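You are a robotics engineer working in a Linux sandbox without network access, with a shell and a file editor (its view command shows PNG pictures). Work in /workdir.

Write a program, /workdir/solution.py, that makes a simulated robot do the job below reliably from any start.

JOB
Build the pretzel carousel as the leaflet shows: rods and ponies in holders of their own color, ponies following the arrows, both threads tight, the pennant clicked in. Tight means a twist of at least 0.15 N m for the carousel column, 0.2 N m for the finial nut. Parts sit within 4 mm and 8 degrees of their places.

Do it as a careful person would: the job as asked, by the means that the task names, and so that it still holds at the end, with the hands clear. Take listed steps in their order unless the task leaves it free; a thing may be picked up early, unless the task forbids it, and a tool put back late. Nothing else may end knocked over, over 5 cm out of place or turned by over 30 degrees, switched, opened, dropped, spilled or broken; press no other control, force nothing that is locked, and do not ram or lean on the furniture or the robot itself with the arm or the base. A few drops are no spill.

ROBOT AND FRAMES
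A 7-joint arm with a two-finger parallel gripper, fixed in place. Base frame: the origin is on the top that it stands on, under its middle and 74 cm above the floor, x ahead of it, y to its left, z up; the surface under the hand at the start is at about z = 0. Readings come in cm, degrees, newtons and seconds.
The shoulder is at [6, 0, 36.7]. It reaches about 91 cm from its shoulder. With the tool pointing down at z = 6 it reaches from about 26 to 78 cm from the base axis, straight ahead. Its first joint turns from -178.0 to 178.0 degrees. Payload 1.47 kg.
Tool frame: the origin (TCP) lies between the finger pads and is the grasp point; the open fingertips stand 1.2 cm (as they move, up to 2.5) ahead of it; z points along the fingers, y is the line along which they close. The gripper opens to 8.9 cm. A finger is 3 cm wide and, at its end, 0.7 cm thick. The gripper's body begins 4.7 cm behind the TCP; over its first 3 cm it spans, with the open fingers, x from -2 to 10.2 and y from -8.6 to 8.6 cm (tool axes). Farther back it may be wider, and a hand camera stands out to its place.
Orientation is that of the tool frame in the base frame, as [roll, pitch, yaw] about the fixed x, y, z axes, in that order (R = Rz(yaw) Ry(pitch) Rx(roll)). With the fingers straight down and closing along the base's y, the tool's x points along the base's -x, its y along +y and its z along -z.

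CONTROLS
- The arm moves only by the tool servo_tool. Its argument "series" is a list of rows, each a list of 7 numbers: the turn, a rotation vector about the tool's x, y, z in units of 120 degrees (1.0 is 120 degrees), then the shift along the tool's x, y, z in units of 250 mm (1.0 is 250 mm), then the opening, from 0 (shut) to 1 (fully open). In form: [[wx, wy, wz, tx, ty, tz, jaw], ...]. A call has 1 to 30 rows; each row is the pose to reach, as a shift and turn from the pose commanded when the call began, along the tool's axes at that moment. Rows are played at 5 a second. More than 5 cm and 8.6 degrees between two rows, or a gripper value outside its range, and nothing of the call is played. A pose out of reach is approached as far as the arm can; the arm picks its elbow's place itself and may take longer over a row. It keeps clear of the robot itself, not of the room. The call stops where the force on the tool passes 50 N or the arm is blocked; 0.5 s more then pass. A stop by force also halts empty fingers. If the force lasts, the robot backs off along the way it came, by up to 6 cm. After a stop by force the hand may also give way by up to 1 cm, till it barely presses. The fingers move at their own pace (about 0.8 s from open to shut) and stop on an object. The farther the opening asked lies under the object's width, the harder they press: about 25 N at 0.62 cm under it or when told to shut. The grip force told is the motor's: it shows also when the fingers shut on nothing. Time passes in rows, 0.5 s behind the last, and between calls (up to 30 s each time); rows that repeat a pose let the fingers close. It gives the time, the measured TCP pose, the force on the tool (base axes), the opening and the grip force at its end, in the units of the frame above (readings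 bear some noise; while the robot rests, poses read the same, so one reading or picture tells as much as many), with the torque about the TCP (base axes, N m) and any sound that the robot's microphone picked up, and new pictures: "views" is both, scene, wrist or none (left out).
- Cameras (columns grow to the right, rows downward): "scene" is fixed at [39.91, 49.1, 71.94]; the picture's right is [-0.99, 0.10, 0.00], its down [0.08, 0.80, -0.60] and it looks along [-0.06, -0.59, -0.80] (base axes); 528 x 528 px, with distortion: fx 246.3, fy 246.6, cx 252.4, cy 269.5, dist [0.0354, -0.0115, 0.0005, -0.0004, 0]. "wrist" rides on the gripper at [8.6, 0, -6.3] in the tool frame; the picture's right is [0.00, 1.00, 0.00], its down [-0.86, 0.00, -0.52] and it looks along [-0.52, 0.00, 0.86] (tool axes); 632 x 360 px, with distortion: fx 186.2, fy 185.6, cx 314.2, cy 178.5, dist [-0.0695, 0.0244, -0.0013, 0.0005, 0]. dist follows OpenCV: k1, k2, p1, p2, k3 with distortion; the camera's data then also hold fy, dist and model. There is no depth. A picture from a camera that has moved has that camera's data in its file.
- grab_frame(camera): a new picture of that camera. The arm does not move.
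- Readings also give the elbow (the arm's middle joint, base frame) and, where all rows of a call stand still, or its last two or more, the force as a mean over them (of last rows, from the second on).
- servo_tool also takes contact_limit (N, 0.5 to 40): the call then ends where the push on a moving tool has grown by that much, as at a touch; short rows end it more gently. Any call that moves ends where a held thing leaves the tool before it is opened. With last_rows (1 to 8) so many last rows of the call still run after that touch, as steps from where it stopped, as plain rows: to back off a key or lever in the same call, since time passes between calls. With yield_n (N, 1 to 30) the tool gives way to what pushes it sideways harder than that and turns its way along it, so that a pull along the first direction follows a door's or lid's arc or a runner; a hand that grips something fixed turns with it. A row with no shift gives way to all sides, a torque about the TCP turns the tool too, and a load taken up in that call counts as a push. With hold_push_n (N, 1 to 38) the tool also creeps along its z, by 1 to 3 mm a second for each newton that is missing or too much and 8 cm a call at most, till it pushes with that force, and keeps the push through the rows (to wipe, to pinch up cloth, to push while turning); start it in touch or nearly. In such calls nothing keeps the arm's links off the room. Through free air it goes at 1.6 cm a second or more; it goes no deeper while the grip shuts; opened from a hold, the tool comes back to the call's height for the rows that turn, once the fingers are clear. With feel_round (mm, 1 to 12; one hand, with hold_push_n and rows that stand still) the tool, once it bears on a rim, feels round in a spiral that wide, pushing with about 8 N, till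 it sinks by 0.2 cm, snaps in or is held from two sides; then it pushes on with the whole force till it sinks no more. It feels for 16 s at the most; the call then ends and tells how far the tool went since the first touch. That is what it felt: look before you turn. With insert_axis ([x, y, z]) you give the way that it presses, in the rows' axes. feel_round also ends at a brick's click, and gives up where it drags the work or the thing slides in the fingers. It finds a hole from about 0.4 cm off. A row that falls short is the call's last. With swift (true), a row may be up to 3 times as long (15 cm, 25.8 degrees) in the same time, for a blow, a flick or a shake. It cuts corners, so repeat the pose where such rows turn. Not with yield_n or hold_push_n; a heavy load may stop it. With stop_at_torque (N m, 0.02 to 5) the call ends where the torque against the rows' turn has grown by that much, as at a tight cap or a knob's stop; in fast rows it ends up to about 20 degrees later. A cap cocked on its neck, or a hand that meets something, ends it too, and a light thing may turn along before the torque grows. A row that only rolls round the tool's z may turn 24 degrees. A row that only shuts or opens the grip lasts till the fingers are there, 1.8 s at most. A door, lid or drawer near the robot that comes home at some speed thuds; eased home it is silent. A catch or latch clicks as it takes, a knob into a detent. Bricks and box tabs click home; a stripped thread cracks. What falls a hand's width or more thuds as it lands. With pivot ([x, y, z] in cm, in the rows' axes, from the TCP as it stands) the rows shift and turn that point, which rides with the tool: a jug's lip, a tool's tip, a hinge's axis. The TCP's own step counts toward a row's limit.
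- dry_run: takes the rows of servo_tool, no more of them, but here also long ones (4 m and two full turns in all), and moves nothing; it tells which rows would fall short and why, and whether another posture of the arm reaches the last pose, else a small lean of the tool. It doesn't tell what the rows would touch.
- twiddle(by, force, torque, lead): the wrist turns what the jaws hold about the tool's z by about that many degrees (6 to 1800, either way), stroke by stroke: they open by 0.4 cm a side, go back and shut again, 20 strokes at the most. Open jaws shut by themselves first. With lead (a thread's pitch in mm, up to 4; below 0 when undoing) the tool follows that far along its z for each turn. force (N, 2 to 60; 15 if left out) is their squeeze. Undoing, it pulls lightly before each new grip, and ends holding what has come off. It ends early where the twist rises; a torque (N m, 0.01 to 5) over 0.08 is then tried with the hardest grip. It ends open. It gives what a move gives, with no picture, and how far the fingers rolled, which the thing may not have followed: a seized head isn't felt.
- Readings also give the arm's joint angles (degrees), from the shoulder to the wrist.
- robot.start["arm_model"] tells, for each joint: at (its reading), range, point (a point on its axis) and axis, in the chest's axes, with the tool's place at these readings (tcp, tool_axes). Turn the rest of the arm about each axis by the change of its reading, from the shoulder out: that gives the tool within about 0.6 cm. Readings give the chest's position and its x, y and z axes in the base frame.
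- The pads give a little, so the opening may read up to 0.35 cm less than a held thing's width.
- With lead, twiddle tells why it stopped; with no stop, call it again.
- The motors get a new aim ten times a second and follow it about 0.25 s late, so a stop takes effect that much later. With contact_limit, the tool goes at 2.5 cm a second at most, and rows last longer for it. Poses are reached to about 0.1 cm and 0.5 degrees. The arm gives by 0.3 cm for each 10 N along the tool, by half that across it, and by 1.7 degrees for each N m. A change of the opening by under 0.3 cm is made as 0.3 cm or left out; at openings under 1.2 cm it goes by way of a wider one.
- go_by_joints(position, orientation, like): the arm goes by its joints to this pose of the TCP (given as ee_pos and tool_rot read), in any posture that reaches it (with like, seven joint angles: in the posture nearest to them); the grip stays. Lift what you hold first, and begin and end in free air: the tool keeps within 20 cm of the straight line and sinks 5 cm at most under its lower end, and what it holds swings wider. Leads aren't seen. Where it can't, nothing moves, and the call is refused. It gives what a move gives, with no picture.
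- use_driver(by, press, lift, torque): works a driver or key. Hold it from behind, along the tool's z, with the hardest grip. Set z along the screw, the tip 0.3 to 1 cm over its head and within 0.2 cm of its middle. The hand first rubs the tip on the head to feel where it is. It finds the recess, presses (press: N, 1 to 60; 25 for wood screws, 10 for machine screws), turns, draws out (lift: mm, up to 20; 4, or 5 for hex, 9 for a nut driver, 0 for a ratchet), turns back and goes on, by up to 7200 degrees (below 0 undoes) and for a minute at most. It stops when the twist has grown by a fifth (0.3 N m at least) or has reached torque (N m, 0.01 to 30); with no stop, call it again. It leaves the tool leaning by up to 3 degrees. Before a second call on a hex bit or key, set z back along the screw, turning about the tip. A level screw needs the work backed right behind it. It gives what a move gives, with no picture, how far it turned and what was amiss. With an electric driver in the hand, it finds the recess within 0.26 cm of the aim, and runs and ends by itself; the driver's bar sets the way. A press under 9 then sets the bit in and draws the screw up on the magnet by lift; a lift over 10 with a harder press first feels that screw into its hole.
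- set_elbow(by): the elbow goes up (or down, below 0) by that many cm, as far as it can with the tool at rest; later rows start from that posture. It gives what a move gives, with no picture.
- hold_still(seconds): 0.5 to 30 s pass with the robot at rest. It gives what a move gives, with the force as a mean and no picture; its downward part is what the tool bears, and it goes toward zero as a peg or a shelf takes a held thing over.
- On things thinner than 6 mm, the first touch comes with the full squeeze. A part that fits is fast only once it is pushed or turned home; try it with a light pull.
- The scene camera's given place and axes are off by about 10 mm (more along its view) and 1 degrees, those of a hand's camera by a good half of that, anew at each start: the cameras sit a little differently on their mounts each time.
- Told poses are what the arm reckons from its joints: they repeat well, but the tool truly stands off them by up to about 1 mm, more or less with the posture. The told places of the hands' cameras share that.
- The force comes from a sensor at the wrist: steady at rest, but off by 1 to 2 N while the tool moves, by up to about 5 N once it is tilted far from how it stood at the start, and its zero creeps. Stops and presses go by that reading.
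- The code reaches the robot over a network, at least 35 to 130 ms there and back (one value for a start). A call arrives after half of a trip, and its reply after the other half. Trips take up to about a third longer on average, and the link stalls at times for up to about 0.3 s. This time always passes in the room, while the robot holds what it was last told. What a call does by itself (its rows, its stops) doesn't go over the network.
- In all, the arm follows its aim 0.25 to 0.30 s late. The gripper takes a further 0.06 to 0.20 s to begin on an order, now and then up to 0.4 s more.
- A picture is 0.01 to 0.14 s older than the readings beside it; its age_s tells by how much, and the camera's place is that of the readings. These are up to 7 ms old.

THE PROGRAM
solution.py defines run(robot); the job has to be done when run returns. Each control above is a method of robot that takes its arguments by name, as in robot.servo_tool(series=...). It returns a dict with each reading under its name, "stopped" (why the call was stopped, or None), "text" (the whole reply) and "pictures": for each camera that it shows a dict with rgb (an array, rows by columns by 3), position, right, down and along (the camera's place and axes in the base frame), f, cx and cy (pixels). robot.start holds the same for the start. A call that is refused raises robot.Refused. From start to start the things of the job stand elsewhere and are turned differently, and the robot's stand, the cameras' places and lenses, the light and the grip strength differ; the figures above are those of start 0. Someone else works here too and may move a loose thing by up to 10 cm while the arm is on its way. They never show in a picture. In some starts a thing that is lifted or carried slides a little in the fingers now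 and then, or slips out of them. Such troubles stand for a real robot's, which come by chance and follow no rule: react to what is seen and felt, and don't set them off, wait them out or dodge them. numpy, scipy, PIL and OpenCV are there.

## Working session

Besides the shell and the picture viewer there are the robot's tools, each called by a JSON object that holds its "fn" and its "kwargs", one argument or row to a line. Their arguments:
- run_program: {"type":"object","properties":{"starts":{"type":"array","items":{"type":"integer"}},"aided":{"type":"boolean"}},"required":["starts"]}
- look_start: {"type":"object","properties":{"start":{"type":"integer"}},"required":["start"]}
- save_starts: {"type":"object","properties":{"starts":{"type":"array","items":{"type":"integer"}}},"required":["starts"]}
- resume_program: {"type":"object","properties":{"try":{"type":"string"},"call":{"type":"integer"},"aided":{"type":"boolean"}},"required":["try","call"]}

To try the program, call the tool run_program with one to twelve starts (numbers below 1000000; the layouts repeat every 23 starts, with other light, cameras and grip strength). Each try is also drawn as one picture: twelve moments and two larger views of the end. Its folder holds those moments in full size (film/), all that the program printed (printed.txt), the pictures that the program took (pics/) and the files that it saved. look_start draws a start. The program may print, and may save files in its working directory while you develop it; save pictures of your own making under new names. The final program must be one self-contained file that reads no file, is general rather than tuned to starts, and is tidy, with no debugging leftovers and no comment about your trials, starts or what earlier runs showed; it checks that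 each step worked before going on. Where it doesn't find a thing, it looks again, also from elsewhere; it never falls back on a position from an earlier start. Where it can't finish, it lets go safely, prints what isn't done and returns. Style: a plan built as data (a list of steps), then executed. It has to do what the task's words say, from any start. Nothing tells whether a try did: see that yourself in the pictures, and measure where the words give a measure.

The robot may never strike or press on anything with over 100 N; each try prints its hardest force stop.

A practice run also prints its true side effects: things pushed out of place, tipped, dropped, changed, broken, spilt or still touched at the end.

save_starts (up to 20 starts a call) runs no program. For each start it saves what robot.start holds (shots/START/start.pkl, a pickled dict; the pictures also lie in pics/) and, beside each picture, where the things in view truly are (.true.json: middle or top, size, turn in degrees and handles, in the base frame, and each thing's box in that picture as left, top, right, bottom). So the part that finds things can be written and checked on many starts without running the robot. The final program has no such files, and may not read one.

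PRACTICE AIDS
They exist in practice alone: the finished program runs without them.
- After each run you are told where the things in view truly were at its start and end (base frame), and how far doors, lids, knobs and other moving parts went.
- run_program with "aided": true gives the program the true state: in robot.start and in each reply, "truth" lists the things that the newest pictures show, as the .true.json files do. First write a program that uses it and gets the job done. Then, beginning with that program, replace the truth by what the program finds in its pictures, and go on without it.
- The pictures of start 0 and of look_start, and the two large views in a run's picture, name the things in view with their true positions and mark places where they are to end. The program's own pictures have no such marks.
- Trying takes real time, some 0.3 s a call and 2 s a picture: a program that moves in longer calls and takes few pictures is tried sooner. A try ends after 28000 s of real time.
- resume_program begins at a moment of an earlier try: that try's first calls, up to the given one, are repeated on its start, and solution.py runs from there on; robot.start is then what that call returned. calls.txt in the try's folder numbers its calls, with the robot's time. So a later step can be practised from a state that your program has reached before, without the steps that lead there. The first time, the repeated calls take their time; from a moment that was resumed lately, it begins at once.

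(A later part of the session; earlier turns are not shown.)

```bash
cd /workdir && cat src/n_hands* src/j_arm* src/k_mover*
```

```text
# ---------------------------------------------------------------- taking and putting

TOUCH = 3.0
BUMP = 7.0
NUDGES = [(0, 0, 0), (0.13, 0, 0), (-0.13, 0, 0), (0, 0.2, 0), (0, -0.2, 0), (0.26, 0, 0), (-0.26, 0, 0)]


class Hands:
    """Takes things and puts them in their seats, by sight and by touch."""

    def __init__(self, eyes, planner):
        self.eyes, self.planner, self.mover, self.arm = eyes, planner, eyes.mover, eyes.arm
        self.grip, self.misses, self.last_aim, self.way_back = Grip(np.eye(4), 0, 0), 0, np.eye(4), []

    def come_down(self, stance, aim):
        """Follows a stance's path down to its gate, toward the tool pose that aim() makes out; gives that pose."""
        tool, gate, clear = stance.path
        self.last_aim = tool
        if not self.mover.go(clear, stance.posture):
            raise NoWay("there is no free way")
        lift, out = (gate - tool)[:3, 3], (clear - gate)[:3, 3]
        self.way_back = [clear[:3, 3]]
        for offset in (lift + out * np.clip((3.5 - lift[2]) / norm(out), 0, 1), lift):
            goal = aim()
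            if norm((goal - tool)[:3, 3]) > 1.2 or turn_between(goal, tool) > 9:
                raise Trouble("things don't stand as planned")
            self.arm.slide(shifted(goal, offset), contact_limit=BUMP)
            if norm((self.arm.T - shifted(goal, offset))[:3, 3]) > 1.2:
                raise Trouble("something is in the way")
        self.way_back.insert(0, goal[:3, 3] + lift)
        return goal

    def withdraw(self):
        """Goes back the way the hand came; where the arm is in its own way, with the elbow set anew."""
        while self.way_back:
            goal = frame(self.way_back.pop(0), self.arm.asked[:3, :3])
            for rise in (6, -12, None):
                if self.arm.slide(goal, 1.2) or self.arm.reading["stopped"] or not rise:
                    break
                with contextlib.suppress(Trouble):
                    self.arm.call("set_elbow", self.arm.asked, by=rise)

    def enclose(self, thing, grip, stance):
        """Brings the open fingers round a thing."""
        def aim():
            self.eyes.track(thing, [self.eyes.look()])
            return thing.T @ grip.pose

        self.arm.set_jaws(grip.opening)
        goal = self.come_down(stance, aim)
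        if not self.arm.slide(goal, 0.4, contact_limit=TOUCH + 1) and norm((self.arm.T - goal)[:3, 3]) > 0.25:
            raise Trouble(f"the fingers don't get round the {thing}", thing)
        self.grip = grip

    def holds(self):
        return abs(self.arm.width - self.grip.width) < 0.45 and self.arm.reading["gripper_force"] > 3

    def shut(self, thing):
        self.arm.set_jaws(self.grip.width - thing.shape.squeeze)
        if not self.holds():
            raise Missing(thing)

    def take(self, thing, grip, stance):
        self.enclose(thing, grip, stance)
        self.shut(thing)
        off = untwist(inv(self.arm.T) @ thing.T @ grip.pose) * (1, 0, 1, 0, 1, 0)
        thing.put(twist(off) @ inv(grip.pose) @ flat(0, 0, grip.swivel), self.arm, thing.rest)
        self.misses = 0
        self.withdraw()
        self.check_hold(thing)

    def check_hold(self, thing):
        if not self.holds():
            raise Missing(thing)

    def height_over(self, goal):
        return (self.arm.T - goal)[2, 3]

    def touch_down(self, thing, goal, depth):
        """Goes down till the held thing bears; tells whether that is near the goal."""
        for push, pace in ((TOUCH, 0.1 if thing.shape is PONY else 0.25), (TOUCH + 1, 0.1)):
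            if self.arm.slide(shifted(goal, -UP), pace, contact_limit=push):
                raise Trouble(f"nothing bears the {thing}")
            self.check_hold(thing)
            if self.height_over(goal) < depth / 2:
                return True
        return False

    def poke_round(self, thing, goal, seat):
        """Lifts the held thing off the rim and tries places close by; tells whether it went in."""
        for nudge in NUDGES:
            target = shifted(goal, seat_pose(seat)[:3, :3] @ nudge)
            self.arm.slide(shifted(target, (self.height_over(target) + 0.4) * UP))
            if self.touch_down(thing, target, seat.depth):
                return True
        return False

    def feel_round(self, thing, goal, seat):
        """Rubs the held thing round on the rim; tells whether it went in, though it may have slid in the fingers."""
        for _ in range(3):
            self.arm.play([np.zeros(6)] * 3, hold_push_n=5, feel_round=4, insert_axis=(-self.arm.T[2, :3]).tolist())
            self.check_hold(thing)
            if self.height_over(goal) < (1.8 if thing.shape in SLIM and self.arm.reading["stopped"] else seat.depth / 2):
                return True
        return False

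    def lower(self, thing, seat, stance):
        """Lets the held thing down till it bears in the seat; gives its turn there."""
        turn = min(seat.turns, key=lambda turn: turn_between(seat_pose(seat, turn) @ inv(thing.local), stance.path[0]))

        def goal():
            return seat_pose(seat, turn) @ inv(thing.local)

        def aim():
            self.check_hold(thing)
            views = [self.eyes.look()]
            self.eyes.track_in_hand(thing, views)
            if seat.host and seat.host.shape is BASE:
                self.eyes.track(seat.host, views, seat_pose(seat)[:3, 3])
            return shifted(goal(), self.eyes.hole_offset(seat, views))

        if seat.host and thing.shape in (GUIDE, CANOPY):
            self.eyes.track(seat.host, self.eyes.views_of(seat.host.T[:3, 3], 38, lean=0))
        self.come_down(stance, aim)
        if not self.touch_down(thing, goal(), seat.depth) and self.height_over(aim()) > (seat.depth / 2 if seat.host else 2.5):
            search = self.poke_round if thing.shape is PONY else self.feel_round
            if not (seat.host and search(thing, goal(), seat)):
                raise Trouble(f"the {thing} doesn't go in", seat.host)
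        return turn

    def let_go(self, thing, seat, turn):
        thing.settle(seat, turn)
        self.arm.set_jaws(self.grip.opening)
        self.withdraw()

    def plan_put_down(self, thing, seat):
        return self.planner.put_down(thing, self.grip._replace(pose=inv(thing.local)), seat, self.arm.joints, self.misses)

    def bring(self, thing, seat):
        """Takes a thing to its seat, by way of other places where it needs a new grip. Ends with it still held."""
        self.set_aside(keep=thing)
        for _ in range(4):
            move = self.plan_put_down(thing, seat) if thing.held else self.planner.next_move(thing, seat, self.arm.joints)
            if not move:
                break
            if not thing.held:
                self.take(thing, move.grip, move.stances[0])
            turn = self.lower(thing, move.seat, move.stances[-1])
            if move.seat is seat:
                return turn
            self.let_go(thing, move.seat, turn)
        raise NoWay(f"no grip serves for the {thing}")

    def set_aside(self, keep=None):
        """Frees the hand of what it holds."""
        for thing in [thing for thing in self.arm.guests if thing is not keep]:
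            move = self.plan_put_down(thing, None)
            if not move:
                raise NoWay(f"there is no place for the {thing}")
            self.let_go(thing, move.seat, self.lower(thing, move.seat, move.stances[0]))

    def back_out(self):
        """Breaks off what the hand was at; gives the thing that has left it, if one has."""
        dropped = None if self.holds() else next(iter(self.arm.guests), None)
        if self.arm.asked_width < self.grip.width and (dropped or not self.arm.guests):
            self.arm.set_jaws(self.grip.opening)
        if not dropped:
            self.planner.failed.append(self.last_aim)
            self.misses += 1
        self.withdraw()
        return dropped

    def press(self, force, most, done=lambda: False):
        """Pushes straight down, bit by bit, till done, or till the force or the longest way is reached."""
        start, zero = self.arm.T, self.arm.reading["contact_force"][2]
        step = np.r_[-0.1 * start[2, :3], np.zeros(3)]
        for _ in range(25):
            if done() or self.arm.reading["contact_force"][2] - zero > force or (start - self.arm.T)[2, 3] > most:
                break
            self.arm.play([step, step])

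    def wrench(self, thing, enough):
        """Turns the enclosed thing clockwise about its axis till the twist is enough; gives the twist that was felt."""
        def twist_now():
            lever = (self.arm.T - thing.T)[:3, 3] / 100
            return self.arm.reading["torque"][2] + np.cross(lever, self.arm.reading["contact_force"])[2]

        zero, felt = twist_now(), [0.0, 0.0]
        self.shut(thing)
        axis, start = frame(thing.T[:3, 3]), shifted(self.arm.T, -0.1 * UP)
        for angle in range(3, 37, 3):
            self.arm.slide(axis @ flat(0, 0, -angle) @ inv(axis) @ start, turn=1.6)
            felt.append(twist_now() - zero)
            if sorted(felt)[-2] > enough:
                break
        self.arm.set_jaws(self.grip.opening)
        self.arm.slide(shifted(start, 0.1 * UP))
        return sorted(felt)[-2]


# ---------------------------------------------------------------- the arm

class Arm:
    """The robot's controls in terms of frames, with the latest readings. It is the host of what it holds."""

    def __init__(self, robot):
        self.robot, self.reading, self.guests, self.clicks, self.arrived = robot, robot.start, [], 0, True
        self.asked, self.asked_width = self.T, min(robot.start["gripper_width"], FULL_OPENING)

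    @property
    def T(self):
        return frame(self.reading["ee_pos"], Rotation.from_euler("xyz", self.reading["tool_rot"], degrees=True).as_matrix())

    @property
    def joints(self):
        return np.array(self.reading["joint angles"], float)

    @property
    def width(self):
        return self.reading["gripper_width"]

    def call(self, control, asked=None, **arguments):
        """Uses a control; 'asked' is the pose that it leaves commanded, where that is known."""
        try:
            self.reading = getattr(self.robot, control)(**arguments)
        except self.robot.Refused as refusal:
            raise Trouble(f"{control} was refused: {refusal}") from refusal
        there = asked is not None and norm((asked - self.T)[:3, 3]) < 0.4 and turn_between(asked, self.T) < 2
        self.arrived = there and not self.reading["stopped"]
        self.asked = asked if self.arrived else self.T
        self.clicks += any(line.startswith("heard") and ("snap" in line or "click" in line)
                           for line in self.reading["text"].splitlines())
        return self.reading

    def play(self, rows, **options):
        """Plays rows of a shift (cm) and a turn (degrees) in the tool's frame; tells whether it got to their end."""
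        series = [[*map(float, np.r_[row[3:] / 120, row[:3] / 25]), self.asked_width / FULL_OPENING] for row in rows]
        self.call("servo_tool", self.asked @ twist(rows[-1]), series=series, views="none", **options)
        return self.arrived

    def slide(self, goal, step=3.0, turn=6.0, **options):
        """Moves the tool straight to the goal; tells whether it got there without a stop."""
        for _ in range(6):
            way = untwist(inv(self.asked) @ goal)
            n = max(1, math.ceil(norm(way[:3]) / step), math.ceil(norm(way[3:]) / turn))
            rows = [way * k / n for k in range(1, min(n, 29) + 1)]
            if not self.play(rows + rows[-1:], **options):
                break
            if n <= 29:
                return True
        return False

    def set_jaws(self, width):
        self.asked_width = min(max(width, 0.0), FULL_OPENING)
        self.play([np.zeros(6)])

    def swing(self, goal, posture):
        self.call("go_by_joints", goal, position=goal[:3, 3].tolist(), like=posture.tolist(),
                  orientation=Rotation.from_matrix(goal[:3, :3]).as_euler("xyz", degrees=True).tolist())

    def picture(self, camera="wrist"):
        return self.robot.grab_frame(camera=camera)["pictures"][camera]


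# ---------------------------------------------------------------- travel

CRUISE = 15.0


def lowest(T, balls):
    return (apply(T, balls[:, :3])[:, 2] - balls[:, 3]).min()


class Mover:
    """Takes the hand and its load through free air, over all loose things where it can."""

    def __init__(self, arm, motion, scene):
        self.arm, self.motion, self.scene = arm, motion, scene

    def riders(self):
        loads = [moved_balls(load.local, load.shape.balls) for load in self.arm.guests]
        return np.concatenate([hand_balls(round(self.arm.width, 1))] + loads)

    def fits(self, posture):
        return self.motion.spare(posture, padded(self.riders(), TRAVEL_MARGIN), self.scene.obstacles()) > 0.3

    def go(self, goal, posture):
        """Tells whether there was a way."""
        here, riders, blocks = self.arm.joints, self.riders(), self.scene.obstacles()
        floor = box(-200, 200, -200, 200, -1, min(CRUISE, lowest(self.arm.T, riders), lowest(goal, riders)) - TRAVEL_MARGIN)
        route = self.motion.route(here, posture, riders, blocks + floor) or self.motion.route(here, posture, riders, blocks)
        if route is None:
            return False
        stops = [q for a, b in zip([here] + route, route) for q in self.motion.legs(a, b)]
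        for q in stops[:-1]:
            self.swing(q)
        self.swing(posture, goal)
        return True

    def swing(self, posture, goal=None, halvings=3):
        """Goes to a posture by the joints; where the robot refuses that, in two halves."""
        try:
            self.arm.swing(self.motion.kin.forward(posture)[0] if goal is None else goal, posture)
        except Trouble:
            if not halvings:
                raise
            self.swing((self.arm.joints + posture) / 2, None, halvings - 1)
            self.swing(posture, goal, halvings - 1)
        if self.arm.reading["stopped"]:
            raise Trouble(f"the arm was stopped on its way: {self.arm.reading['stopped']}")
```

```bash
cd /workdir && cat src/l_eyes*
```

```text
# ---------------------------------------------------------------- looking and finding

ON_THE_TABLE = (1, 1, 0, 0, 0, 5)
NEARLY_KNOWN = (0.4, 0.4, 0.1, 0, 0, 2)
IN_A_HOLDER = (0.25, 0.25, 0.05, 0.2, 0.2, 1.5)
IN_A_ROUND_HOLDER = (0.25, 0.25, 0.05, 0.2, 0.2, 10)
LEANING = (0.2, 0.2, 0.1, 3, 3, 3)
SPINNING = (0.1, 0.1, 0.05, 0, 0, 4)
ANY_WAY = (0.6, 0.6, 0.6, 15, 15, 15)
SLIDING = (0, 0, 0.3, 0, 0, 0)
SLIDING_AND_ROCKING = (0.02, 0.15, 0.3, 2, 0, 0)
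WIDE_SEARCH = (9, 7, 4, 2.5, 1.5)
PONY_HEAD = [(1.3, 0, 4.9), (1.6, 0, 5.3), (2.0, 0, 5.0), (1.0, 0, 4.8)]
ARROW_BARBS = [(0.2, -0.32, 0), (0.2, 0.32, 0), (0.35, -0.25, 0), (0.35, 0.25, 0)]


class Eyes:
    """Takes pictures with the hand's camera and keeps the scene in step with them."""

    def __init__(self, mover):
        self.mover, self.arm, self.motion, self.scene = mover, mover.arm, mover.motion, mover.scene
        self.mount = np.eye(4)

    def look(self):
        return View(self.arm.picture(), self.mount, hand_blocks(self.arm.width).moved(self.arm.T), bulk(self.arm.guests))

    def views_of(self, target, distance, side=None, lean=-31):
        """A picture of a point from a free place near the wished one, in a list that is empty where there is none."""
        load = bulk(self.arm.guests).moved(inv(self.arm.T))
        aims = [CAMERA_PLACE + distance * (CAMERA_LOOK + (0, aside, 0)) / math.hypot(1, aside) for aside in (0, 0.9, -0.9)]
        aims = aims[1:] if load.hides(CAMERA_PLACE, np.array(aims[:1]), 0.2)[0] else aims[:1]
        choices = list(itertools.product(range(0, 360, 20), (-60, -45, -31, -15, 0, 15), aims))
        goals = [hand_pose(target, s, t) @ frame(-aim) for s, t, aim in choices]
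        options = [(0.5 * strain + abs(t - lean) / 15 + norm(q - self.arm.joints) / 80
                    + (0 if side is None else abs(wrap(s - side)) / 15), goal, q)
                   for (s, t, _), goal, postures in zip(choices, goals, self.motion.postures(goals))
                   for strain, q in postures]
        hiders = STAND + bulk(thing for thing in self.scene.others() if thing.shape is LEAFLET)
        free = ((goal, q) for _, goal, q in sorted(options, key=first)
                if not hiders.hides(apply(goal, CAMERA_PLACE), target[None])[0] and self.mover.fits(q))
        return [self.look()] if any(self.mover.go(*place) for place in itertools.islice(free, 4)) else []

    def survey(self, columns, rows, distance):
        """Pictures that together cover the table."""
        shoulder = self.motion.kin.shoulder * (1, 1, 0)
        spots = [apply(self.scene.table.T, (x, y, 0)) - shoulder for x in columns for y in rows]
        spots = [shoulder + d * np.clip(norm(d), 28, 68) / norm(d) for d in spots]
        views = []
        while spots:
            spots.sort(key=lambda spot: -norm(spot - self.arm.T[:3, 3]))
            views += self.views_of(spots.pop(), distance)
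        return views

    def chart(self, views):
        return Chart(self.scene.table, views, STAND + bulk(t for t in self.scene.others() if t.shape is LEAFLET))

    def taken(self, thing):
        return cylinder(11, 0, 8) + bulk(self.scene.others(thing.family()))

    def find(self, thing, chart):
        """Puts a thing where the chart's views show it best; tells how convincing that is, from 0 to 1."""
        results, rest = [], thing.rest
        for score, pose in chart.search(thing, rest, self.taken(thing)):
            fit = Fit(thing.put(pose), self.scene, ON_THE_TABLE)
            adjust([fit], chart.views, WIDE_SEARCH)
            results.append((score * fit.match, min(score, 1.15 * fit.match), thing.T))
        _, conviction, pose = max(results, key=first)
        thing.put(pose, rest=rest)
        return conviction

    def sees(self, thing, views, spread, least=0.42, focus=None):
        """Fits a thing to the views; tells whether it is there, or gives None where too little of it would show."""
        before, fit = thing.local, Fit(thing, self.scene, spread, focus=focus)
        adjust([fit], views, (6, 4, 2.5, 1.5))
        there = bool(fit.match > least)
        if thing.colour:
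            there &= bool(agreement(*thing.painted(thing.shape.spots)[0], views, fit.hiders) > 0.2)
        thing.local = shifted(thing.local, (before - thing.local)[2, 3] * UP) if there and fit.count >= 12 else before
        return there if fit.count >= 12 else None

    def track(self, thing, views, focus=None):
        """Keeps a thing's pose in step with the views."""
        spread = (IN_A_ROUND_HOLDER if thing.seat.turns is ROUND else IN_A_HOLDER) if thing.host else NEARLY_KNOWN
        if self.sees(thing, views, spread, focus=focus) is False:
            raise Missing(thing)

    def track_in_hand(self, thing, views):
        """Notes how the held thing has slid in the fingers. Slim things show too little of that."""
        start, axes = thing.T, rot("z", heading(self.arm.T[:3, 1]) - 90)
        results = [(0.5, start)]
        for drop in () if thing.shape in SLIM else (0, 0.5, 1, -0.5):
            thing.local = inv(self.arm.T) @ shifted(start, -drop * UP)
            fit = Fit(thing, self.scene, SLIDING_AND_ROCKING if thing.shape is PONY else SLIDING, axes)
            adjust([fit], views, (4, 2.5, 1.5))
            results.append((fit.match - 0.1 * bool(drop) - (fit.count < 12), thing.T))
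        T = max(results, key=first)[1]
        slid = (start - T)[2, 3]
        thing.local = inv(self.arm.T) @ shifted(T, slid * (abs(slid) < 0.35) * UP)

    def hole_offset(self, seat, views):
        """How far the hole in a seat's guide stands to the side of the seat."""
        if not seat.guide:
            return np.zeros(3)
        self.sees(seat.guide, views, SPINNING)
        return min(apply(seat.guide.T, GUIDE_HOLES) - seat_pose(seat)[:3, 3], key=norm) * (1, 1, 0)

    def conviction(self, thing, views, spread):
        """Fits a thing to the views; tells how well its outline and its colours then agree with them, from 0 to 1."""
        fit = Fit(thing, self.scene, spread)
        adjust([fit], views, (6, 4, 3, 2, 1.5))
        colours = [agreement(colour, P, views, fit.hiders) for colour, P in thing.painted(thing.shape.body + thing.marks)]
        return fit.match * fit.count / (fit.count + 15) * min(1, 0.3 + np.mean(colours))

    def guesses(self, thing, views, seats, reach):
        """Poses that a thing may have within reach of its last place, each with the spread of its fit and a weight."""
        last, shape, chart = thing.T, thing.shape, self.chart(views)
        for seat in seats:
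            turns = seat.turns if len(seat.turns) < 3 else range(0, 360 // len(shape.turns), 20)
            yield from ((seat_pose(seat, turn), LEANING, 1.1) for turn in turns)
        for rest in shape.rests:
            for _, pose in chart.search(thing.put(last), rest, self.taken(thing), last[:3, 3], reach):
                yield pose, ON_THE_TABLE, 1.1
        yield last, ON_THE_TABLE if shape in CARRIERS else ANY_WAY, 1.0
        if shape not in CARRIERS:
            places = chart.places[::2, ::2].reshape(-1, 3)
            places = places[np.linalg.norm((places - last[:3, 3])[:, :2], axis=1) < reach]
            hiders = STAND + bulk(other for other in self.scene.others([thing]) if other.shape not in CARRIERS)
            for pose in tumbled_poses(thing, views, hiders, np.concatenate([places + z * UP for z in np.arange(0.5, 10)])):
                yield pose, ANY_WAY, 1.0

    def likeliest(self, thing, views, seats, reach):
        """The most convincing pose of a thing, with its conviction."""
        with in_thought([thing]):
            return max(((weight * self.conviction(thing.put(pose), views, spread), thing.T)
                        for pose, spread, weight in self.guesses(thing, views, seats, reach)), key=first)

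    def locate(self, thing, seats):
        """Looks for a thing that may have moved: from three sides, from three more, then all over the table."""
        seats = self.scene.vacant([seat for seat in (*seats, *thing.berths) if seat], thing)
        spot, views = thing.T[:3, 3] * (1, 1, 0.5), []
        if thing.held:
            thing.put(shifted(thing.T, -lowest(thing.T, thing.shape.balls) * UP), rest=thing.rest)
        for sides, lean, reach in (((-120, 0, 120), -5, 18), ((-60, 60, 180), 10, 30), ((), 0, 200)):
            for side in heading(spot - self.motion.kin.shoulder) + np.array(sides):
                views += self.views_of(spot, 30, side, lean)
            views += [] if sides else self.survey((-45, -15, 15, 45), (-18, 18), 38)
            conviction, pose = self.likeliest(thing, views, seats, reach) if len(views) > 1 else (0, None)
            if conviction > (0.6 if sides else 0.45):
                return thing.lay(pose, seats)
        raise Missing(thing)

    def take_stock(self, kit):
        """Finds every thing of the kit, looking again from other places while one is missing."""
        self.arm.slide(shifted(self.arm.T, max(0, TALLEST + 8 - self.arm.T[2, 3]) * UP))
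        views = []
        for columns, rows, distance in (((-33, 0, 33), (-15, 15), 46), ((-45, -15, 15, 45), (-25, 0, 25), 50)):
            views += self.survey(columns, rows, distance)
            self.scene.table, self.scene.things, missing = Table(views), [], []
            chart = self.chart(views)
            self.find(kit.base, chart)
            self.mount = adjust([Fit(kit.base, self.scene, ON_THE_TABLE)], views, WIDE_SEARCH, self.mount)
            chart = self.chart(views)
            for thing in kit.loose:
                if self.find(thing, chart) < 0.5:
                    missing.append(thing)
                    continue
                self.scene.things += thing.family()
                chart = self.chart(views) if thing is kit.leaflet else chart
            if not missing:
                break
        if set(missing) - {kit.peg_block}:
            raise Trouble("not found: " + ", ".join(map(str, missing)))
        self.scene.explored = True
        return views

    def study(self, kit, views):
        """Looks closely at the holders, so as to settle the camera's mount, all colours and all directions."""
        shoulder, close = self.motion.kin.shoulder, []
        for turn in (0, 40):
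            wishes = [(kit.base, (0, 0, BASE_TOP), 26, heading(kit.base.T[:3, 3] - shoulder) + s, -10) for s in (-120, -40, 40, 120)]
            wishes += [(kit.tray, (0, 0, 4), 27, yaw_of(kit.tray.T) + s, 10) for s in (-90, 90)]
            wishes += [(kit.rack, (0, 11.8, 4), 20, yaw_of(kit.rack.T) + 90, 0)]
            for thing, point, distance, side, lean in wishes:
                close += self.views_of(apply(thing.T, point), distance, side + turn, lean)
            self.mount = adjust([Fit(thing, self.scene, ON_THE_TABLE) for thing in (kit.base, kit.guide, kit.canopy)],
                                views + close, (4, 2.5, 1.5, 1.5), self.mount)
            adjust([Fit(thing, self.scene, ON_THE_TABLE) for thing in self.scene.things if not thing.host], views + close)
            if self.read_colours(kit, views + close) & self.read_directions(kit, close):
                return
        raise Trouble("the colours or directions of the parts can't be made out")

    def read_colours(self, kit, views):
        """Names the colours of parts and holders; tells whether there is a holder for each part."""
        def colour_of(thing, P, colours):
            hiders = STAND + bulk(self.scene.others([thing]))
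            return max(colours, key=lambda colour: agreement(colour, apply(thing.T, P), views, hiders))

        for part, colours in [(rod, ROD_COLOURS) for rod in kit.rods] + [(pony, PONY_COLOURS) for pony in kit.ponies]:
            part.colour = colour_of(part, part.shape.spots[0][1], colours)
        rims = [(apply(T, CUP_RIM), ROD_COLOURS) for T in CUPS] + [(apply(T, SLOT_RIM), PONY_COLOURS) for T in SLOTS]
        kit.base.marks = [(colour_of(kit.base, P, colours), P) for P, colours in rims]
        return sorted(part.colour for part in kit.rods + kit.ponies) == sorted(colour for colour, _ in kit.base.marks)

    def read_directions(self, kit, views):
        """Makes out which way the arrows, the ponies and the pennant point; tells whether all of it was plain."""
        half_turn = flat(0, 0, 180)
        lightness = [tones_at(np.concatenate([apply(kit.base.T @ T @ turn, ARROW_BARBS) for T in ARROWS]), views, STAND)[:, 2]
                     for turn in (np.eye(4), half_turn)]
        margins = [np.mean(lightness[0]) - np.mean(lightness[1])]
        kit.ride = 0 if margins[0] > 0 else 180
        for pony in kit.ponies:
            hiders = STAND + bulk(self.scene.others([pony]))
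            ahead, behind = (agreement(pony.colour, apply(T, PONY_HEAD), views, hiders) for T in (pony.T, pony.T @ half_turn))
            pony.local = pony.local if ahead > behind else pony.local @ half_turn
            margins.append(ahead - behind)
        pennant = kit.pennant
        hiders = STAND + bulk(self.scene.others([pennant, kit.rack]))
        flags = {yaw: agreement("green", apply(seat_pose(pennant.seat, yaw) @ PENNANT_SAG, pennant.shape.spots[0][1]), views, hiders)
                 for yaw in range(0, 360, 10)}
        yaw = max(flags, key=flags.get)
        pennant.local = pennant.seat.pose @ flat(0, 0, yaw) @ PENNANT_SAG
        return min(np.abs(margins)) > 0.08
```

```bash
cd /workdir && cat src/m_plan* src/d_body*
```

```text
# ---------------------------------------------------------------- choosing grips

# 'path' runs from the tool's pose at the thing by way of the gate, where the load is free, into the open.
Stance = collections.namedtuple("Stance", "path posture turn")
Move = collections.namedtuple("Move", "cost grip seat stances")

# Costs: of a move that needs no second thought, of a new grip, of shifting the base, of a step that can't be done.
EASY, REGRIP, SHIFT, NO_WAY = 8.0, 4.0, 3.0, 100.0


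def awkwardness(T, shoulder):
    """How far a place is from the handiest distance to the arm."""
    return abs(norm((T[:3, 3] - shoulder)[:2]) - 45)


class Stances:
    """The ways to hold a thing at one place, by grip and turn. They are worked out only as far as they matter."""

    def __init__(self, planner, thing, grips, seat=None, near=None):
        self.motion, self.thing = planner.motion, thing
        self.blocks = planner.scene.obstacles(thing.family())
        self.lift = (seat or thing.seat or Seat(None, None)).lift
        self.spins = bool(seat and seat.spins)
        places = [(turn, seat_pose(seat, turn)) for turn in seat.turns] if seat else [(0, thing.T)]
        known, self.ways = {}, []
        self.index = np.zeros((len(grips), len(places)), int)
        for (i, grip), (j, (turn, T)) in itertools.product(enumerate(grips), enumerate(places)):
            key = (grip.opening, *np.round((T @ grip.pose)[:3].ravel() + 1e-4, 2))
            if key not in known:
                known[key] = len(self.ways)
                self.ways.append((grip, T))
            self.index[i, j] = known[key]
        self.turns = [turn for turn, _ in places]
        tools = [T @ grip.pose for grip, T in self.ways]
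        self.postures = [sorted(((strain + planner.mistrust(tool) + (0 if near is None else norm(q - near) / 150), q)
                                 for strain, q in options), key=first)
                         for tool, options in zip(tools, self.motion.postures(tools))]
        self.cost = np.array([options[0][0] if options else np.inf for options in self.postures])
        self.cramp, self.paths = {}, {}

    def work_out(self, k):
        """Takes way k one stage further; tells whether it was already worked out in full."""
        if k in self.paths:
            return True
        if k not in self.cramp:
            self.cramp[k] = self.crampedness(*self.ways[k])
        else:
            path = self.way_out(*self.ways[k], self.postures[k][0][1])
            if path:
                self.paths[k] = path
            else:
                del self.postures[k][0]
        self.cost[k] = self.postures[k][0][0] + self.cramp[k] if self.postures[k] else np.inf
        return False

    def crampedness(self, grip, T):
        tool, own = T @ grip.pose, self.thing.shape.blocks.moved(T)
        fingers = moved_balls(tool, np.r_[finger_balls(grip.opening), finger_balls(grip.width)])
        palm = np.r_[palm_balls(grip.opening), palm_balls(grip.width)]
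        finger_gap, palm_gap = self.blocks.gap(fingers), self.blocks.gap(moved_balls(tool, palm))
        if self.spins:
            palm_gap = min(self.blocks.gap(moved_balls(tool @ flat(0, 0, turn), palm)) for turn in range(0, 360, 20)) - 0.6
        palm_gap = min(palm_gap, own.gap(moved_balls(tool, palm)) + 0.2)
        if finger_gap < 0.1 or palm_gap < 0.4 * self.motion.caution:
            return np.inf
        return 2 * max(0, 1 - finger_gap / 0.6) + 2 * max(0, 1 - palm_gap / 1.5)

    def way_out(self, grip, T, q):
        """The path and its last posture, if it is free both for the open hand and for the loaded one."""
        tool = T @ grip.pose
        load = moved_balls(inv(grip.pose), self.thing.shape.balls)
        empty, shut, loaded = hand_balls(grip.opening), hand_balls(grip.width), hand_balls(grip.width, load)
        around = self.blocks + self.thing.shape.blocks.moved(T)
        rise = [shifted(tool, h * UP) for h in np.linspace(0, self.lift, math.ceil(self.lift / 1.2) + 1)]
        outward = (tool[:3, 3] - self.motion.kin.shoulder) * (1, 1, 0)
        handier = outward / norm(outward) * np.sign(45 - norm(outward))

        def free(posture, riders, margin):
            return (self.motion.spare(posture, padded(empty, margin), around) > 0
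                    and self.motion.spare(posture, padded(riders, margin), self.blocks) > 0)

        for direction in (UP, -tool[:3, 2], 0.8 * UP + 0.6 * handier, 0.6 * UP + 0.8 * handier):
            poses = rise + [shifted(rise[-1], s * direction) for s in np.arange(1.2, 20, 1.2)]
            passed = []
            for k, (pose, posture) in enumerate(zip(poses, self.motion.along(q, poses))):
                if not free(posture, loaded if k >= len(rise) else shut, 0.05):
                    break
                passed.append((pose, posture))
                if lowest(pose, loaded) > CRUISE and k >= len(rise) and free(posture, loaded, TRAVEL_MARGIN):
                    break
            if len(passed) < len(rise):
                return None
            for pose, posture in passed[:len(rise) - 1:-1]:
                if free(posture, loaded, TRAVEL_MARGIN):
                    return [tool, rise[-1], pose], posture
        return None

    def best(self):
        """For each grip, its cheapest way so far."""
        return self.index[np.arange(len(self.index)), self.cost[self.index].argmin(axis=1)]

    def stance(self, i, k):
        return Stance(*self.paths[k], self.turns[list(self.index[i]).index(k)])


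def cheapest(grips, seat, *places):
    """The cheapest grip that serves at all the places, or None."""
    while grips:
        ways = [place.best() for place in places]
        total = np.array([grip.cost for grip in grips]) + sum(place.cost[k] for place, k in zip(places, ways))
        i = int(np.argmin(total))
        if not np.isfinite(total[i]):
            break
        if all(place.work_out(k[i]) for place, k in zip(places, ways)):
            return Move(total[i], grips[i], seat, [place.stance(i, k[i]) for place, k in zip(places, ways)])
    return None


def suited(grips, seat):
    """The grips that serve at a seat: where the thing is to be spun, only those along its axis."""
    return [grip for grip in grips if grip.pose[2, 2] < -0.998 or not seat.spins]


class Planner:
    """Chooses how to take a thing to its seat, if need be by way of another place."""

    def __init__(self, motion, scene):
        self.motion, self.scene, self.failed = motion, scene, []

    def mistrust(self, tool):
        """Extra cost for a tool pose like one that has led to trouble."""
        return 2 * sum(norm((tool - other)[:3, 3]) < 2 and turn_between(tool, other) < 12 for other in self.failed) ** 2

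    def hold(self, thing, grips, seat=None, near=None):
        """How to hold a thing at a seat, or where it is."""
        return cheapest(grips, seat, Stances(self, thing, grips, seat, near))

    def at_seat(self, thing, seat, near=None):
        return self.hold(thing, suited(thing.shape.rests["upright"].grips, seat), seat, near)

    def transfer(self, thing, seat, near=None):
        grips = suited(thing.grips(), seat)
        return cheapest(grips, seat, Stances(self, thing, grips, near=near), Stances(self, thing, grips, seat))

    def stopovers(self, thing, rest):
        """Seats where a thing can be put down for a new grip; each way round counts as one where that matters."""
        shoulder = self.motion.kin.shoulder
        if rest != "upright" or not thing.berths:
            return list(itertools.islice(self.scene.spots(thing, shoulder, rest), 4))
        free = sorted(self.scene.vacant(thing.berths, thing), key=lambda seat: awkwardness(seat_pose(seat), shoulder))
        if len(thing.shape.turns) > 1:
            return free
        return [seat._replace(turns=(turn,)) for seat in free for turn in seat.turns if turn % 45 == 0]

    def next_move(self, thing, seat, near=None, stops=2):
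        """The first move toward the seat, with a cost for the whole way; None if there is no way."""
        best = self.transfer(thing, seat, near)
        if stops and not best and not (self.at_seat(thing, seat) and self.hold(thing, thing.grips())):
            return None
        for rest in ["upright", thing.rest][:min(stops, 1 + (thing.rest != "upright"))]:
            for stopover in self.stopovers(thing, rest):
                if best and best.cost < (EASY if best.seat is seat else EASY + REGRIP):
                    return best
                move = self.transfer(thing, stopover, near)
                if not move:
                    continue
                with in_thought([thing]):
                    onward = self.next_move(thing.settle(stopover, move.stances[1].turn), seat, stops=rest != "upright")
                if onward and (not best or max(move.cost, onward.cost) + REGRIP < best.cost):
                    best = move._replace(cost=max(move.cost, onward.cost) + REGRIP)
        return best

    def put_down(self, thing, grip, seat, near, misses):
        """How to bring a thing that is in the hand to the seat, or else to a holder or the table.
        After every two misses one more of these is passed over."""
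        choices = [[seat] if seat and suited([grip], seat) else [], self.stopovers(thing, "upright")]
        choices += [self.stopovers(thing, rest) for rest in thing.shape.rests if rest != "upright"]
        places = itertools.chain(*choices[misses // 2:], *choices[:misses // 2])
        return next(filter(None, (self.hold(thing, [grip], place, near) for place in places)), None)

    def toil(self, steps, seats_only=False, enough=np.inf):
        """How much harder than easy the steps would be, as the scene stands."""
        total = 0.0
        with in_thought([step.thing for step in steps]):
            for thing, seat in ((step.thing, step.seat) for step in steps):
                if total < enough and not seats_only:
                    move = self.next_move(thing, seat)
                    total += max(0, move.cost - EASY - REGRIP * (move.seat is not seat)) if move else NO_WAY
                elif total < enough and (seat.spins or thing.shape is PONY):
                    move = self.at_seat(thing, seat)
                    total += max(0, move.cost - EASY / 2) if move else NO_WAY
                thing.settle(seat, seat.turns[0])
        return total

    def better_site(self, base, steps):
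        """A seat for the base at which the steps are much easier than where it stands, or None."""
        bound = self.toil(steps, seats_only=True) - SHIFT
        sites = [Seat(None, base.T), *itertools.islice(self.scene.spots(base, self.motion.kin.shoulder, apart=5), 30)]
        ranked = []
        for turn, site in itertools.product((0, 20, -20, 10, -10, 30), sites):
            if bound > 0 and sum(cost < 1 for cost, _ in ranked) < 3:
                with in_thought([base]):
                    base.settle(site, turn)
                    ranked.append((self.toil(steps, True, min(bound, NO_WAY)), site._replace(turns=(turn,))))
        ranked = [site for cost, site in sorted(ranked, key=lambda rank: int(rank[0])) if cost < min(bound, NO_WAY)]
        best, least = None, self.toil(steps) - SHIFT if ranked else 0
        for site in itertools.islice((site for site in ranked if least > 0 and self.transfer(base, site)), 4):
            with in_thought([base]):
                base.settle(site, site.turns[0])
                cost = self.toil(steps, enough=least)
            if cost < least:
                best, least = site, cost - SHIFT
        return best


# ---------------------------------------------------------------- the robot's body

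FULL_OPENING = 8.9
CAMERA_PLACE = np.array([8.6, 0.0, -6.3])
CAMERA_LOOK = np.array([-0.5155, 0.0, 0.8569])

# Tubes round the links with all joints at zero: link, one end, other end, radius.
ARM_TUBES = [(0, (6, -1.5, 37), (6, 0, 28), 5.6),
             (1, (6, 8.5, 37), (6, 8.5, 49), 5.2), (1, (6, 8.5, 49), (6, -1.5, 49), 5.2),
             (2, (6, 0, 55), (11.3, 0, 66), 5.0), (2, (11.3, 3, 66), (11.3, -3, 66), 5.0),
             (3, (11.3, -6.5, 66), (3.5, -6.5, 75), 4.6), (3, (3.5, -6.5, 75), (3.5, 2.5, 75), 4.8),
             (4, (3.5, 0, 81), (3.5, 1, 88), 4.8), (4, (3.5, 1, 88), (3.5, 4, 100.3), 4.2),
             (5, (3.5, -1, 100.3), (-4.1, 0, 99), 4.4), (5, (-4.1, 0, 100), (-4.1, 0, 108), 4.2)]

# The robot's stand: plate, pedestal, the arm's foot and the camera pole.
STAND = (box(-14.2, 14.2, -13.4, 22.0, 7.0, 10.1) + cylinder(11.0, 0, 8) + cylinder(6.4, 10, 12, flat(6, 0))
         + cylinder(5.2, 12, 26, flat(6, 0)) + box(-5, 2, -3.5, 3.5, 10, 18) + cylinder(4.0, 10, 200, flat(-10, 19)))


def tip_reach(width):
    """How far the fingertips stand ahead of the TCP at this opening."""
    return math.sqrt(5.5 ** 2 - (width / 2 - 0.9) ** 2) - 2.99


def string(a, b, radius, pitch):
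    """Balls from a to b."""
    a, b = np.asarray(a, float), np.asarray(b, float)
    P = np.linspace(a, b, max(2, math.ceil(norm(b - a) / pitch) + 1))
    return np.c_[P, np.full(len(P), radius)]


def moved_balls(T, balls):
    return np.c_[apply(T, balls[:, :3]), balls[:, 3]]


def knuckle(width):
    """Where a finger is hinged, and the elbow of the link that carries it (y, z in the tool frame)."""
    hinge = np.array([width / 2 + 2.6, tip_reach(width) - 6.1])
    root = np.array([3.5, -9.1])
    along = (hinge - root) / 5.5
    return hinge, root + 4.5 * along + 2.15 * np.array([along[1], -along[0]]), root


@functools.lru_cache(maxsize=None)
def finger_balls(width):
    tip, inner = tip_reach(width), width / 2
    balls = [string((x, inner + 0.35, tip - 0.35), (x, inner + 0.35, tip - 3.6), 0.35, 0.6)
             for x in (-1.15, -0.4, 0.4, 1.15)]
    balls += [string((x, inner + 0.85, tip - 1.5), (x, inner + 1.1, tip - 3.8), 0.55, 0.7) for x in (-0.6, 0.6)]
    balls = np.concatenate(balls)
    return np.r_[balls, balls * (1, -1, 1, 1)]


@functools.lru_cache(maxsize=None)
def palm_balls(width):
    """The gripper without its finger pads, with the camera."""
    hinge, elbow, root = knuckle(width)
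    balls = [string((0, *hinge), (0, *elbow), 0.85, 0.9), string((0, *elbow), (0, *root), 0.85, 0.9)]
    for x in (-0.65, 0.65):
        balls += [string((x, width / 2 + 1.3, hinge[1] + 1.8), (x, *hinge), 0.8, 0.9),
                  string((x, width / 2 + 1.1, hinge[1] + 1.5), (x, 2.0, -7.0), 0.7, 1.0)]
    balls += [string((x, 0.5, -5.6), (x, 4.3, -5.6), 0.95, 1.0) for x in (-1.35, 0, 1.35)]
    balls += [string((x, 0.8, z), (x, y, z), r, 1.6) for side in (-1, 1)
              for x, y, z, r in ((0.9 * side, 3.7, -7.4, 1.7), (1.0 * side, 3.2, -10, 2.2), (1.0 * side, 2.2, -13, 2.8))]
    balls += [string((-4.4, y, -9.3), (-4.4, y, -11.5), 1.5, 1.1) for y in (0.7, 2.0)]
    balls = np.concatenate(balls)
    camera = np.r_[[[9.5, 0, -8.2, 2.5]], string((8, 0, -9.6), (3.5, 0, -13.2), 1.0, 1.2)]
    return np.r_[balls, balls * (1, -1, 1, 1), camera]


def hand_blocks(width):
    """What of the gripper stands in its own camera's picture (tool frame)."""
    tip = tip_reach(width)
    hinge, elbow, _ = knuckle(width)
    blocks = box(-2.4, 2.4, -5.4, 5.4, -15, -4.6)
    for s in (-1, 1):
        blocks += box(-1.5, 1.5, s * width / 2, s * (width / 2 + 0.8), tip - 1.2, tip)
        blocks += box(-1.5, 1.5, s * width / 2, s * (width / 2 + 1.5), tip - 4.0, tip - 0.9)
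        blocks += box(-1.5, 1.5, s * min(width / 2, 1.2), s * (elbow[0] + 0.8), -9, hinge[1] + 1.4)
        blocks += box(-1.5, 1.5, s * width / 2, s * (hinge[0] + 0.4), hinge[1], tip - 3.6)
    return blocks


ARM_BALLS = np.concatenate([string(a, b, r, 3.5) for _, a, b, r in ARM_TUBES])
ARM_LINKS = np.concatenate([[link] * len(string(a, b, r, 3.5)) for link, a, b, r in ARM_TUBES])


def arm_centres(links):
    """Centres of the balls round the arm, given the link motions of one posture or of many."""
    L = links[..., ARM_LINKS, :, :]
    return (L[..., :3, :3] @ ARM_BALLS[:, :3, None])[..., 0] + L[..., :3, 3]
```

```bash
cd /workdir && ls runs | tail -20; cat lg.py; cat ctx.py; cat devrun.py; cat sol_dev.py
```

```text
029_start13
029_start3
030_start0
031_start0
032_start0
032_start12
032_start15
032_start16
032_start17
032_start19
032_start22
032_start3
033_start1
033_start16
033_start19
033_start2
033_start22
033_start3
033_start4
033_start5
import sys,re,glob
d=sorted(glob.glob('/workdir/runs/%s_start%s'%tuple(sys.argv[1].split(':'))))[0]
L=open(d+'/log.txt').read().split('\n'); a=int(sys.argv[2]); b=int(sys.argv[3]); on=False
for l in L:
    m=re.match(r'(\d+) ',l)
    if m: on=a<=int(m.group(1))<=b
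    if on:
        l=re.sub(r"\{'contact_limit': ([\d.]+)\}",r'c\1',l); l=re.sub(r' t [\d.]+','',l); l=l.replace(', ',',').replace('servo ','')
        if 'v' not in sys.argv[4:]: l=re.sub(r' T \[.*?\]','',l)
        if 'q' not in sys.argv[4:]: l=re.sub(r' q \[.*?\]| dq3 -?0','',l)
        if 'mean force' in l: l=re.sub(r"'mean force: \[.*?\]',?",'',l)
        if l.strip() not in('','[]'): print(re.sub(' +',' ',l)[:230])
import sys,re,glob
# ctx.py run:start pattern occurrence before after
d=sorted(glob.glob('/workdir/runs/%s_start%s'%tuple(sys.argv[1].split(':'))))[0]
L=open(d+'/log.txt').read().split('\n'); I=[i for i,l in enumerate(L) if re.search(sys.argv[2],l)]; i=I[int(sys.argv[3])]
P=''
for l in L[max(0,i-int(sys.argv[4])):i+int(sys.argv[5])+1]:
    l=re.sub(r"\{'contact_limit': ([\d.]+)\}",r'c\1',l); l=re.sub(r' t [\d.]+','',l); l=l.replace(', ',',').replace('servo ','').replace("['stopped in ",'[').replace('go_by','go')
    if 'v' not in sys.argv[6:]: l=re.sub(r' T \[.*?\]','',l)
    if 'q' not in sys.argv[6:]: l=re.sub(r' q \[.*?\]| dq3 -?\d\b| dq \d\b','',l)
    l=re.sub(r"'mean force: \[.*?\]',?",'',l); l=re.sub(r'-?0\.0\b|-0\. ','0 ',l)
    if ' HELD ' in l and ' HELD ' in P: continue
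    P=l
    if re.match(r'\d+ pic',l): print(l.split()[-1],end=''); continue
    if l.strip() not in('','[]'): print(re.sub(' +',' ',l)[:200])
# development: runs lib's job with logging of calls and fits
import sys; sys.path.insert(0,'/workdir')
import lib, dev, pickle, numpy as np, builtins, traceback, time, resource
from lib import *
SH={k:v for k,v in vars(lib).items() if isinstance(v,Shape)}
class Pk(pickle.Pickler):
    def persistent_id(s,o):
        if isinstance(o,Shape): return [k for k,v in SH.items() if v is o][0]
        if isinstance(o,dev.Spy): return 'robot'
def save(o,path): Pk(open(path,'wb')).dump(o)
def load(path,robot=None):
    class Up(pickle.Unpickler):
        def persistent_load(s,k): return robot if k=='robot' else SH[k]
    return Up(open(path,'rb')).load()
def room(t):
    x,y=t.half; far=-np.sign(inv(t.T)[1,3]); b=STAND+box(-x,x,far*y,far*(y+80),-10,TALLEST,t.T)
    for s in(-1,1): b+=box(s*(x-2),s*(x+80),-200,200,-10,200,t.T)
    return b
def err(t,T,truth):
    c=[x for x in (truth or []) if x['name'].split()[-1]==t.name.split()[-1] and (not t.colour or t.colour in x['name'])]
    if not c: return ''
    b=t.shape.balls; mid=apply(T,((b[:,:3]-b[:,3:]).min(0)+(b[:,:3]+b[:,3:]).max(0))/2*(0,0,1)); x=min(c,key=lambda x:norm(mid-x['centre']))
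    return '| at %s err %s tilt %s'%(x['centre'],np.round(mid-x['centre'],2),x['tilt'])
def main(robot,resume=None,drops=None):
    pickle.dump(dict(robot.start),open('start.pkl','wb'))
    r=dev.Spy(robot); P=dev.P; t0=time.time()
    def pr(*a):
        P('##',*a,'[%.0fs]'%(time.time()-t0)); builtins.print(*a)
    lib.print=pr
    adj=lib.adjust
    def adjust(fits,views,*a,**k):
        B=[f.thing.T for f in fits]; out=adj(fits,views,*a,**k)
        if len(fits)==1 and getattr(r,'busy',0):
            f=fits[0]; t=f.thing; D=inv(f.about)@t.T@inv(B[0])@f.about; e=''
            c=[x for x in (r.truth or []) if x['name'].split()[-1]==t.name.split()[-1]]
            if c:
                mid=apply(t.T,(t.shape.balls[:,:3].min(0)+t.shape.balls[:,:3].max(0))/2*(0,0,1)); x=min(c,key=lambda x:norm(mid-x['centre']))
                e='| err %s z0 %.1f/%.1f tilt %s'%(np.round(mid-x['centre'],2)[:2],t.T[2,3],x['foot_top_z'][0],x['tilt'])
                if t.shape in(BASE,GUIDE,PONY): e+=' dyaw %.1f'%wrap(yaw_of(t.T)-x['yaw'],60)
            P('   fit',t,'HELD' if t.held else '','n%d m%.2f'%(f.count,f.match),np.round(D[:3,3],2),np.round(Rotation.from_matrix(D[:3,:3]).as_rotvec(degrees=True),1),e)
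        return out
    lib.adjust=adjust
    prep=Job.prepare
    def prepare(s):
        if resume:
            j=load(resume,r); s.__dict__.update(j.__dict__); s.arm.reading=robot.start; r.calls=int(resume.split('job')[-1].split('.')[0])
            s.scene.table.room=room(s.scene.table)
        else: prep(s)
        r.busy=1; r.job=s; pr('prepared')
    Job.prepare=prepare
    co=Job.carry_out
    def carry_out(s,step):
        save(s,'job%04d.pkl'%r.calls); return co(s,step)
    Job.carry_out=carry_out
    lik=Eyes.likeliest
    def likeliest(s,thing,views,seats,reach):
        r.busy=0; save((s,thing,seats,reach,list(range(r.n-len(views),r.n))),'loc%04d.pkl'%r.calls); out=lik(s,thing,views,seats,reach); r.busy=1
        P('   locate',thing,len(views),'conv %.2f'%out[0],'tilt %.0f'%np.degrees(np.arccos(np.clip(out[1][2,2],-1,1))),err(thing,out[1],r.truth)); return out
    Eyes.likeliest=likeliest
    if drops:
        rng=np.random.default_rng(int(abs(robot.start['pictures']['scene']['position'][0])*1000)); tk=Hands.take; cd=Hands.come_down; wd=Hands.withdraw; seen=set()
        def let(h,t):
            P('## DROP',t,np.round(t.T[:3,3],1)); w=h.arm.asked_width; h.arm.set_jaws(h.grip.width+1.0); h.arm.play([np.zeros(6)]*2); h.arm.set_jaws(w)
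        def withdraw(h):
            t=next(iter(h.arm.guests),None)
            if t and id(t) not in seen:
                seen.add(id(t))
                if rng.random()<drops.get(t.name,0):
                    h.arm.slide(shifted(h.arm.T,rng.uniform(*drops['h'])*UP)); let(h,t)
            wd(h)
        Hands.withdraw=withdraw
    if resume: Job.__init__=lambda s,robot:None
    call=Arm.call
    def call2(s,control,asked=None,**k):
        out=call(s,control,asked,**k)
        if asked is not None and not out['stopped']: r.errs.append((control,len(k.get('series',[])),untwist(inv(asked)@s.T),(s.T-asked)[:3,3]))
        return out
    Arm.call=call2; r.errs=[]
    look=Eyes.look
    def look2(s):
        v=look(s)
        rd=s.arm.reading; s.arm.reading={k:x for k,x in rd.items() if k not in('pictures','truth')}
        save(s,'s%03d.pkl'%(r.n-1)); s.arm.reading=rd; return v
    Eyes.look=look2
    try: lib.run(r)
    except Exception: P(traceback.format_exc()); raise
    finally: pickle.dump(r.errs,open('errs.pkl','wb')); P('## end real %.0fs cpu %.0fs mem %d'%(time.time()-t0,time.process_time(),resource.getrusage(0).ru_maxrss/1024))
import sys; sys.path.insert(0,'/workdir')
import devrun
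def run(robot): devrun.main(robot)
```

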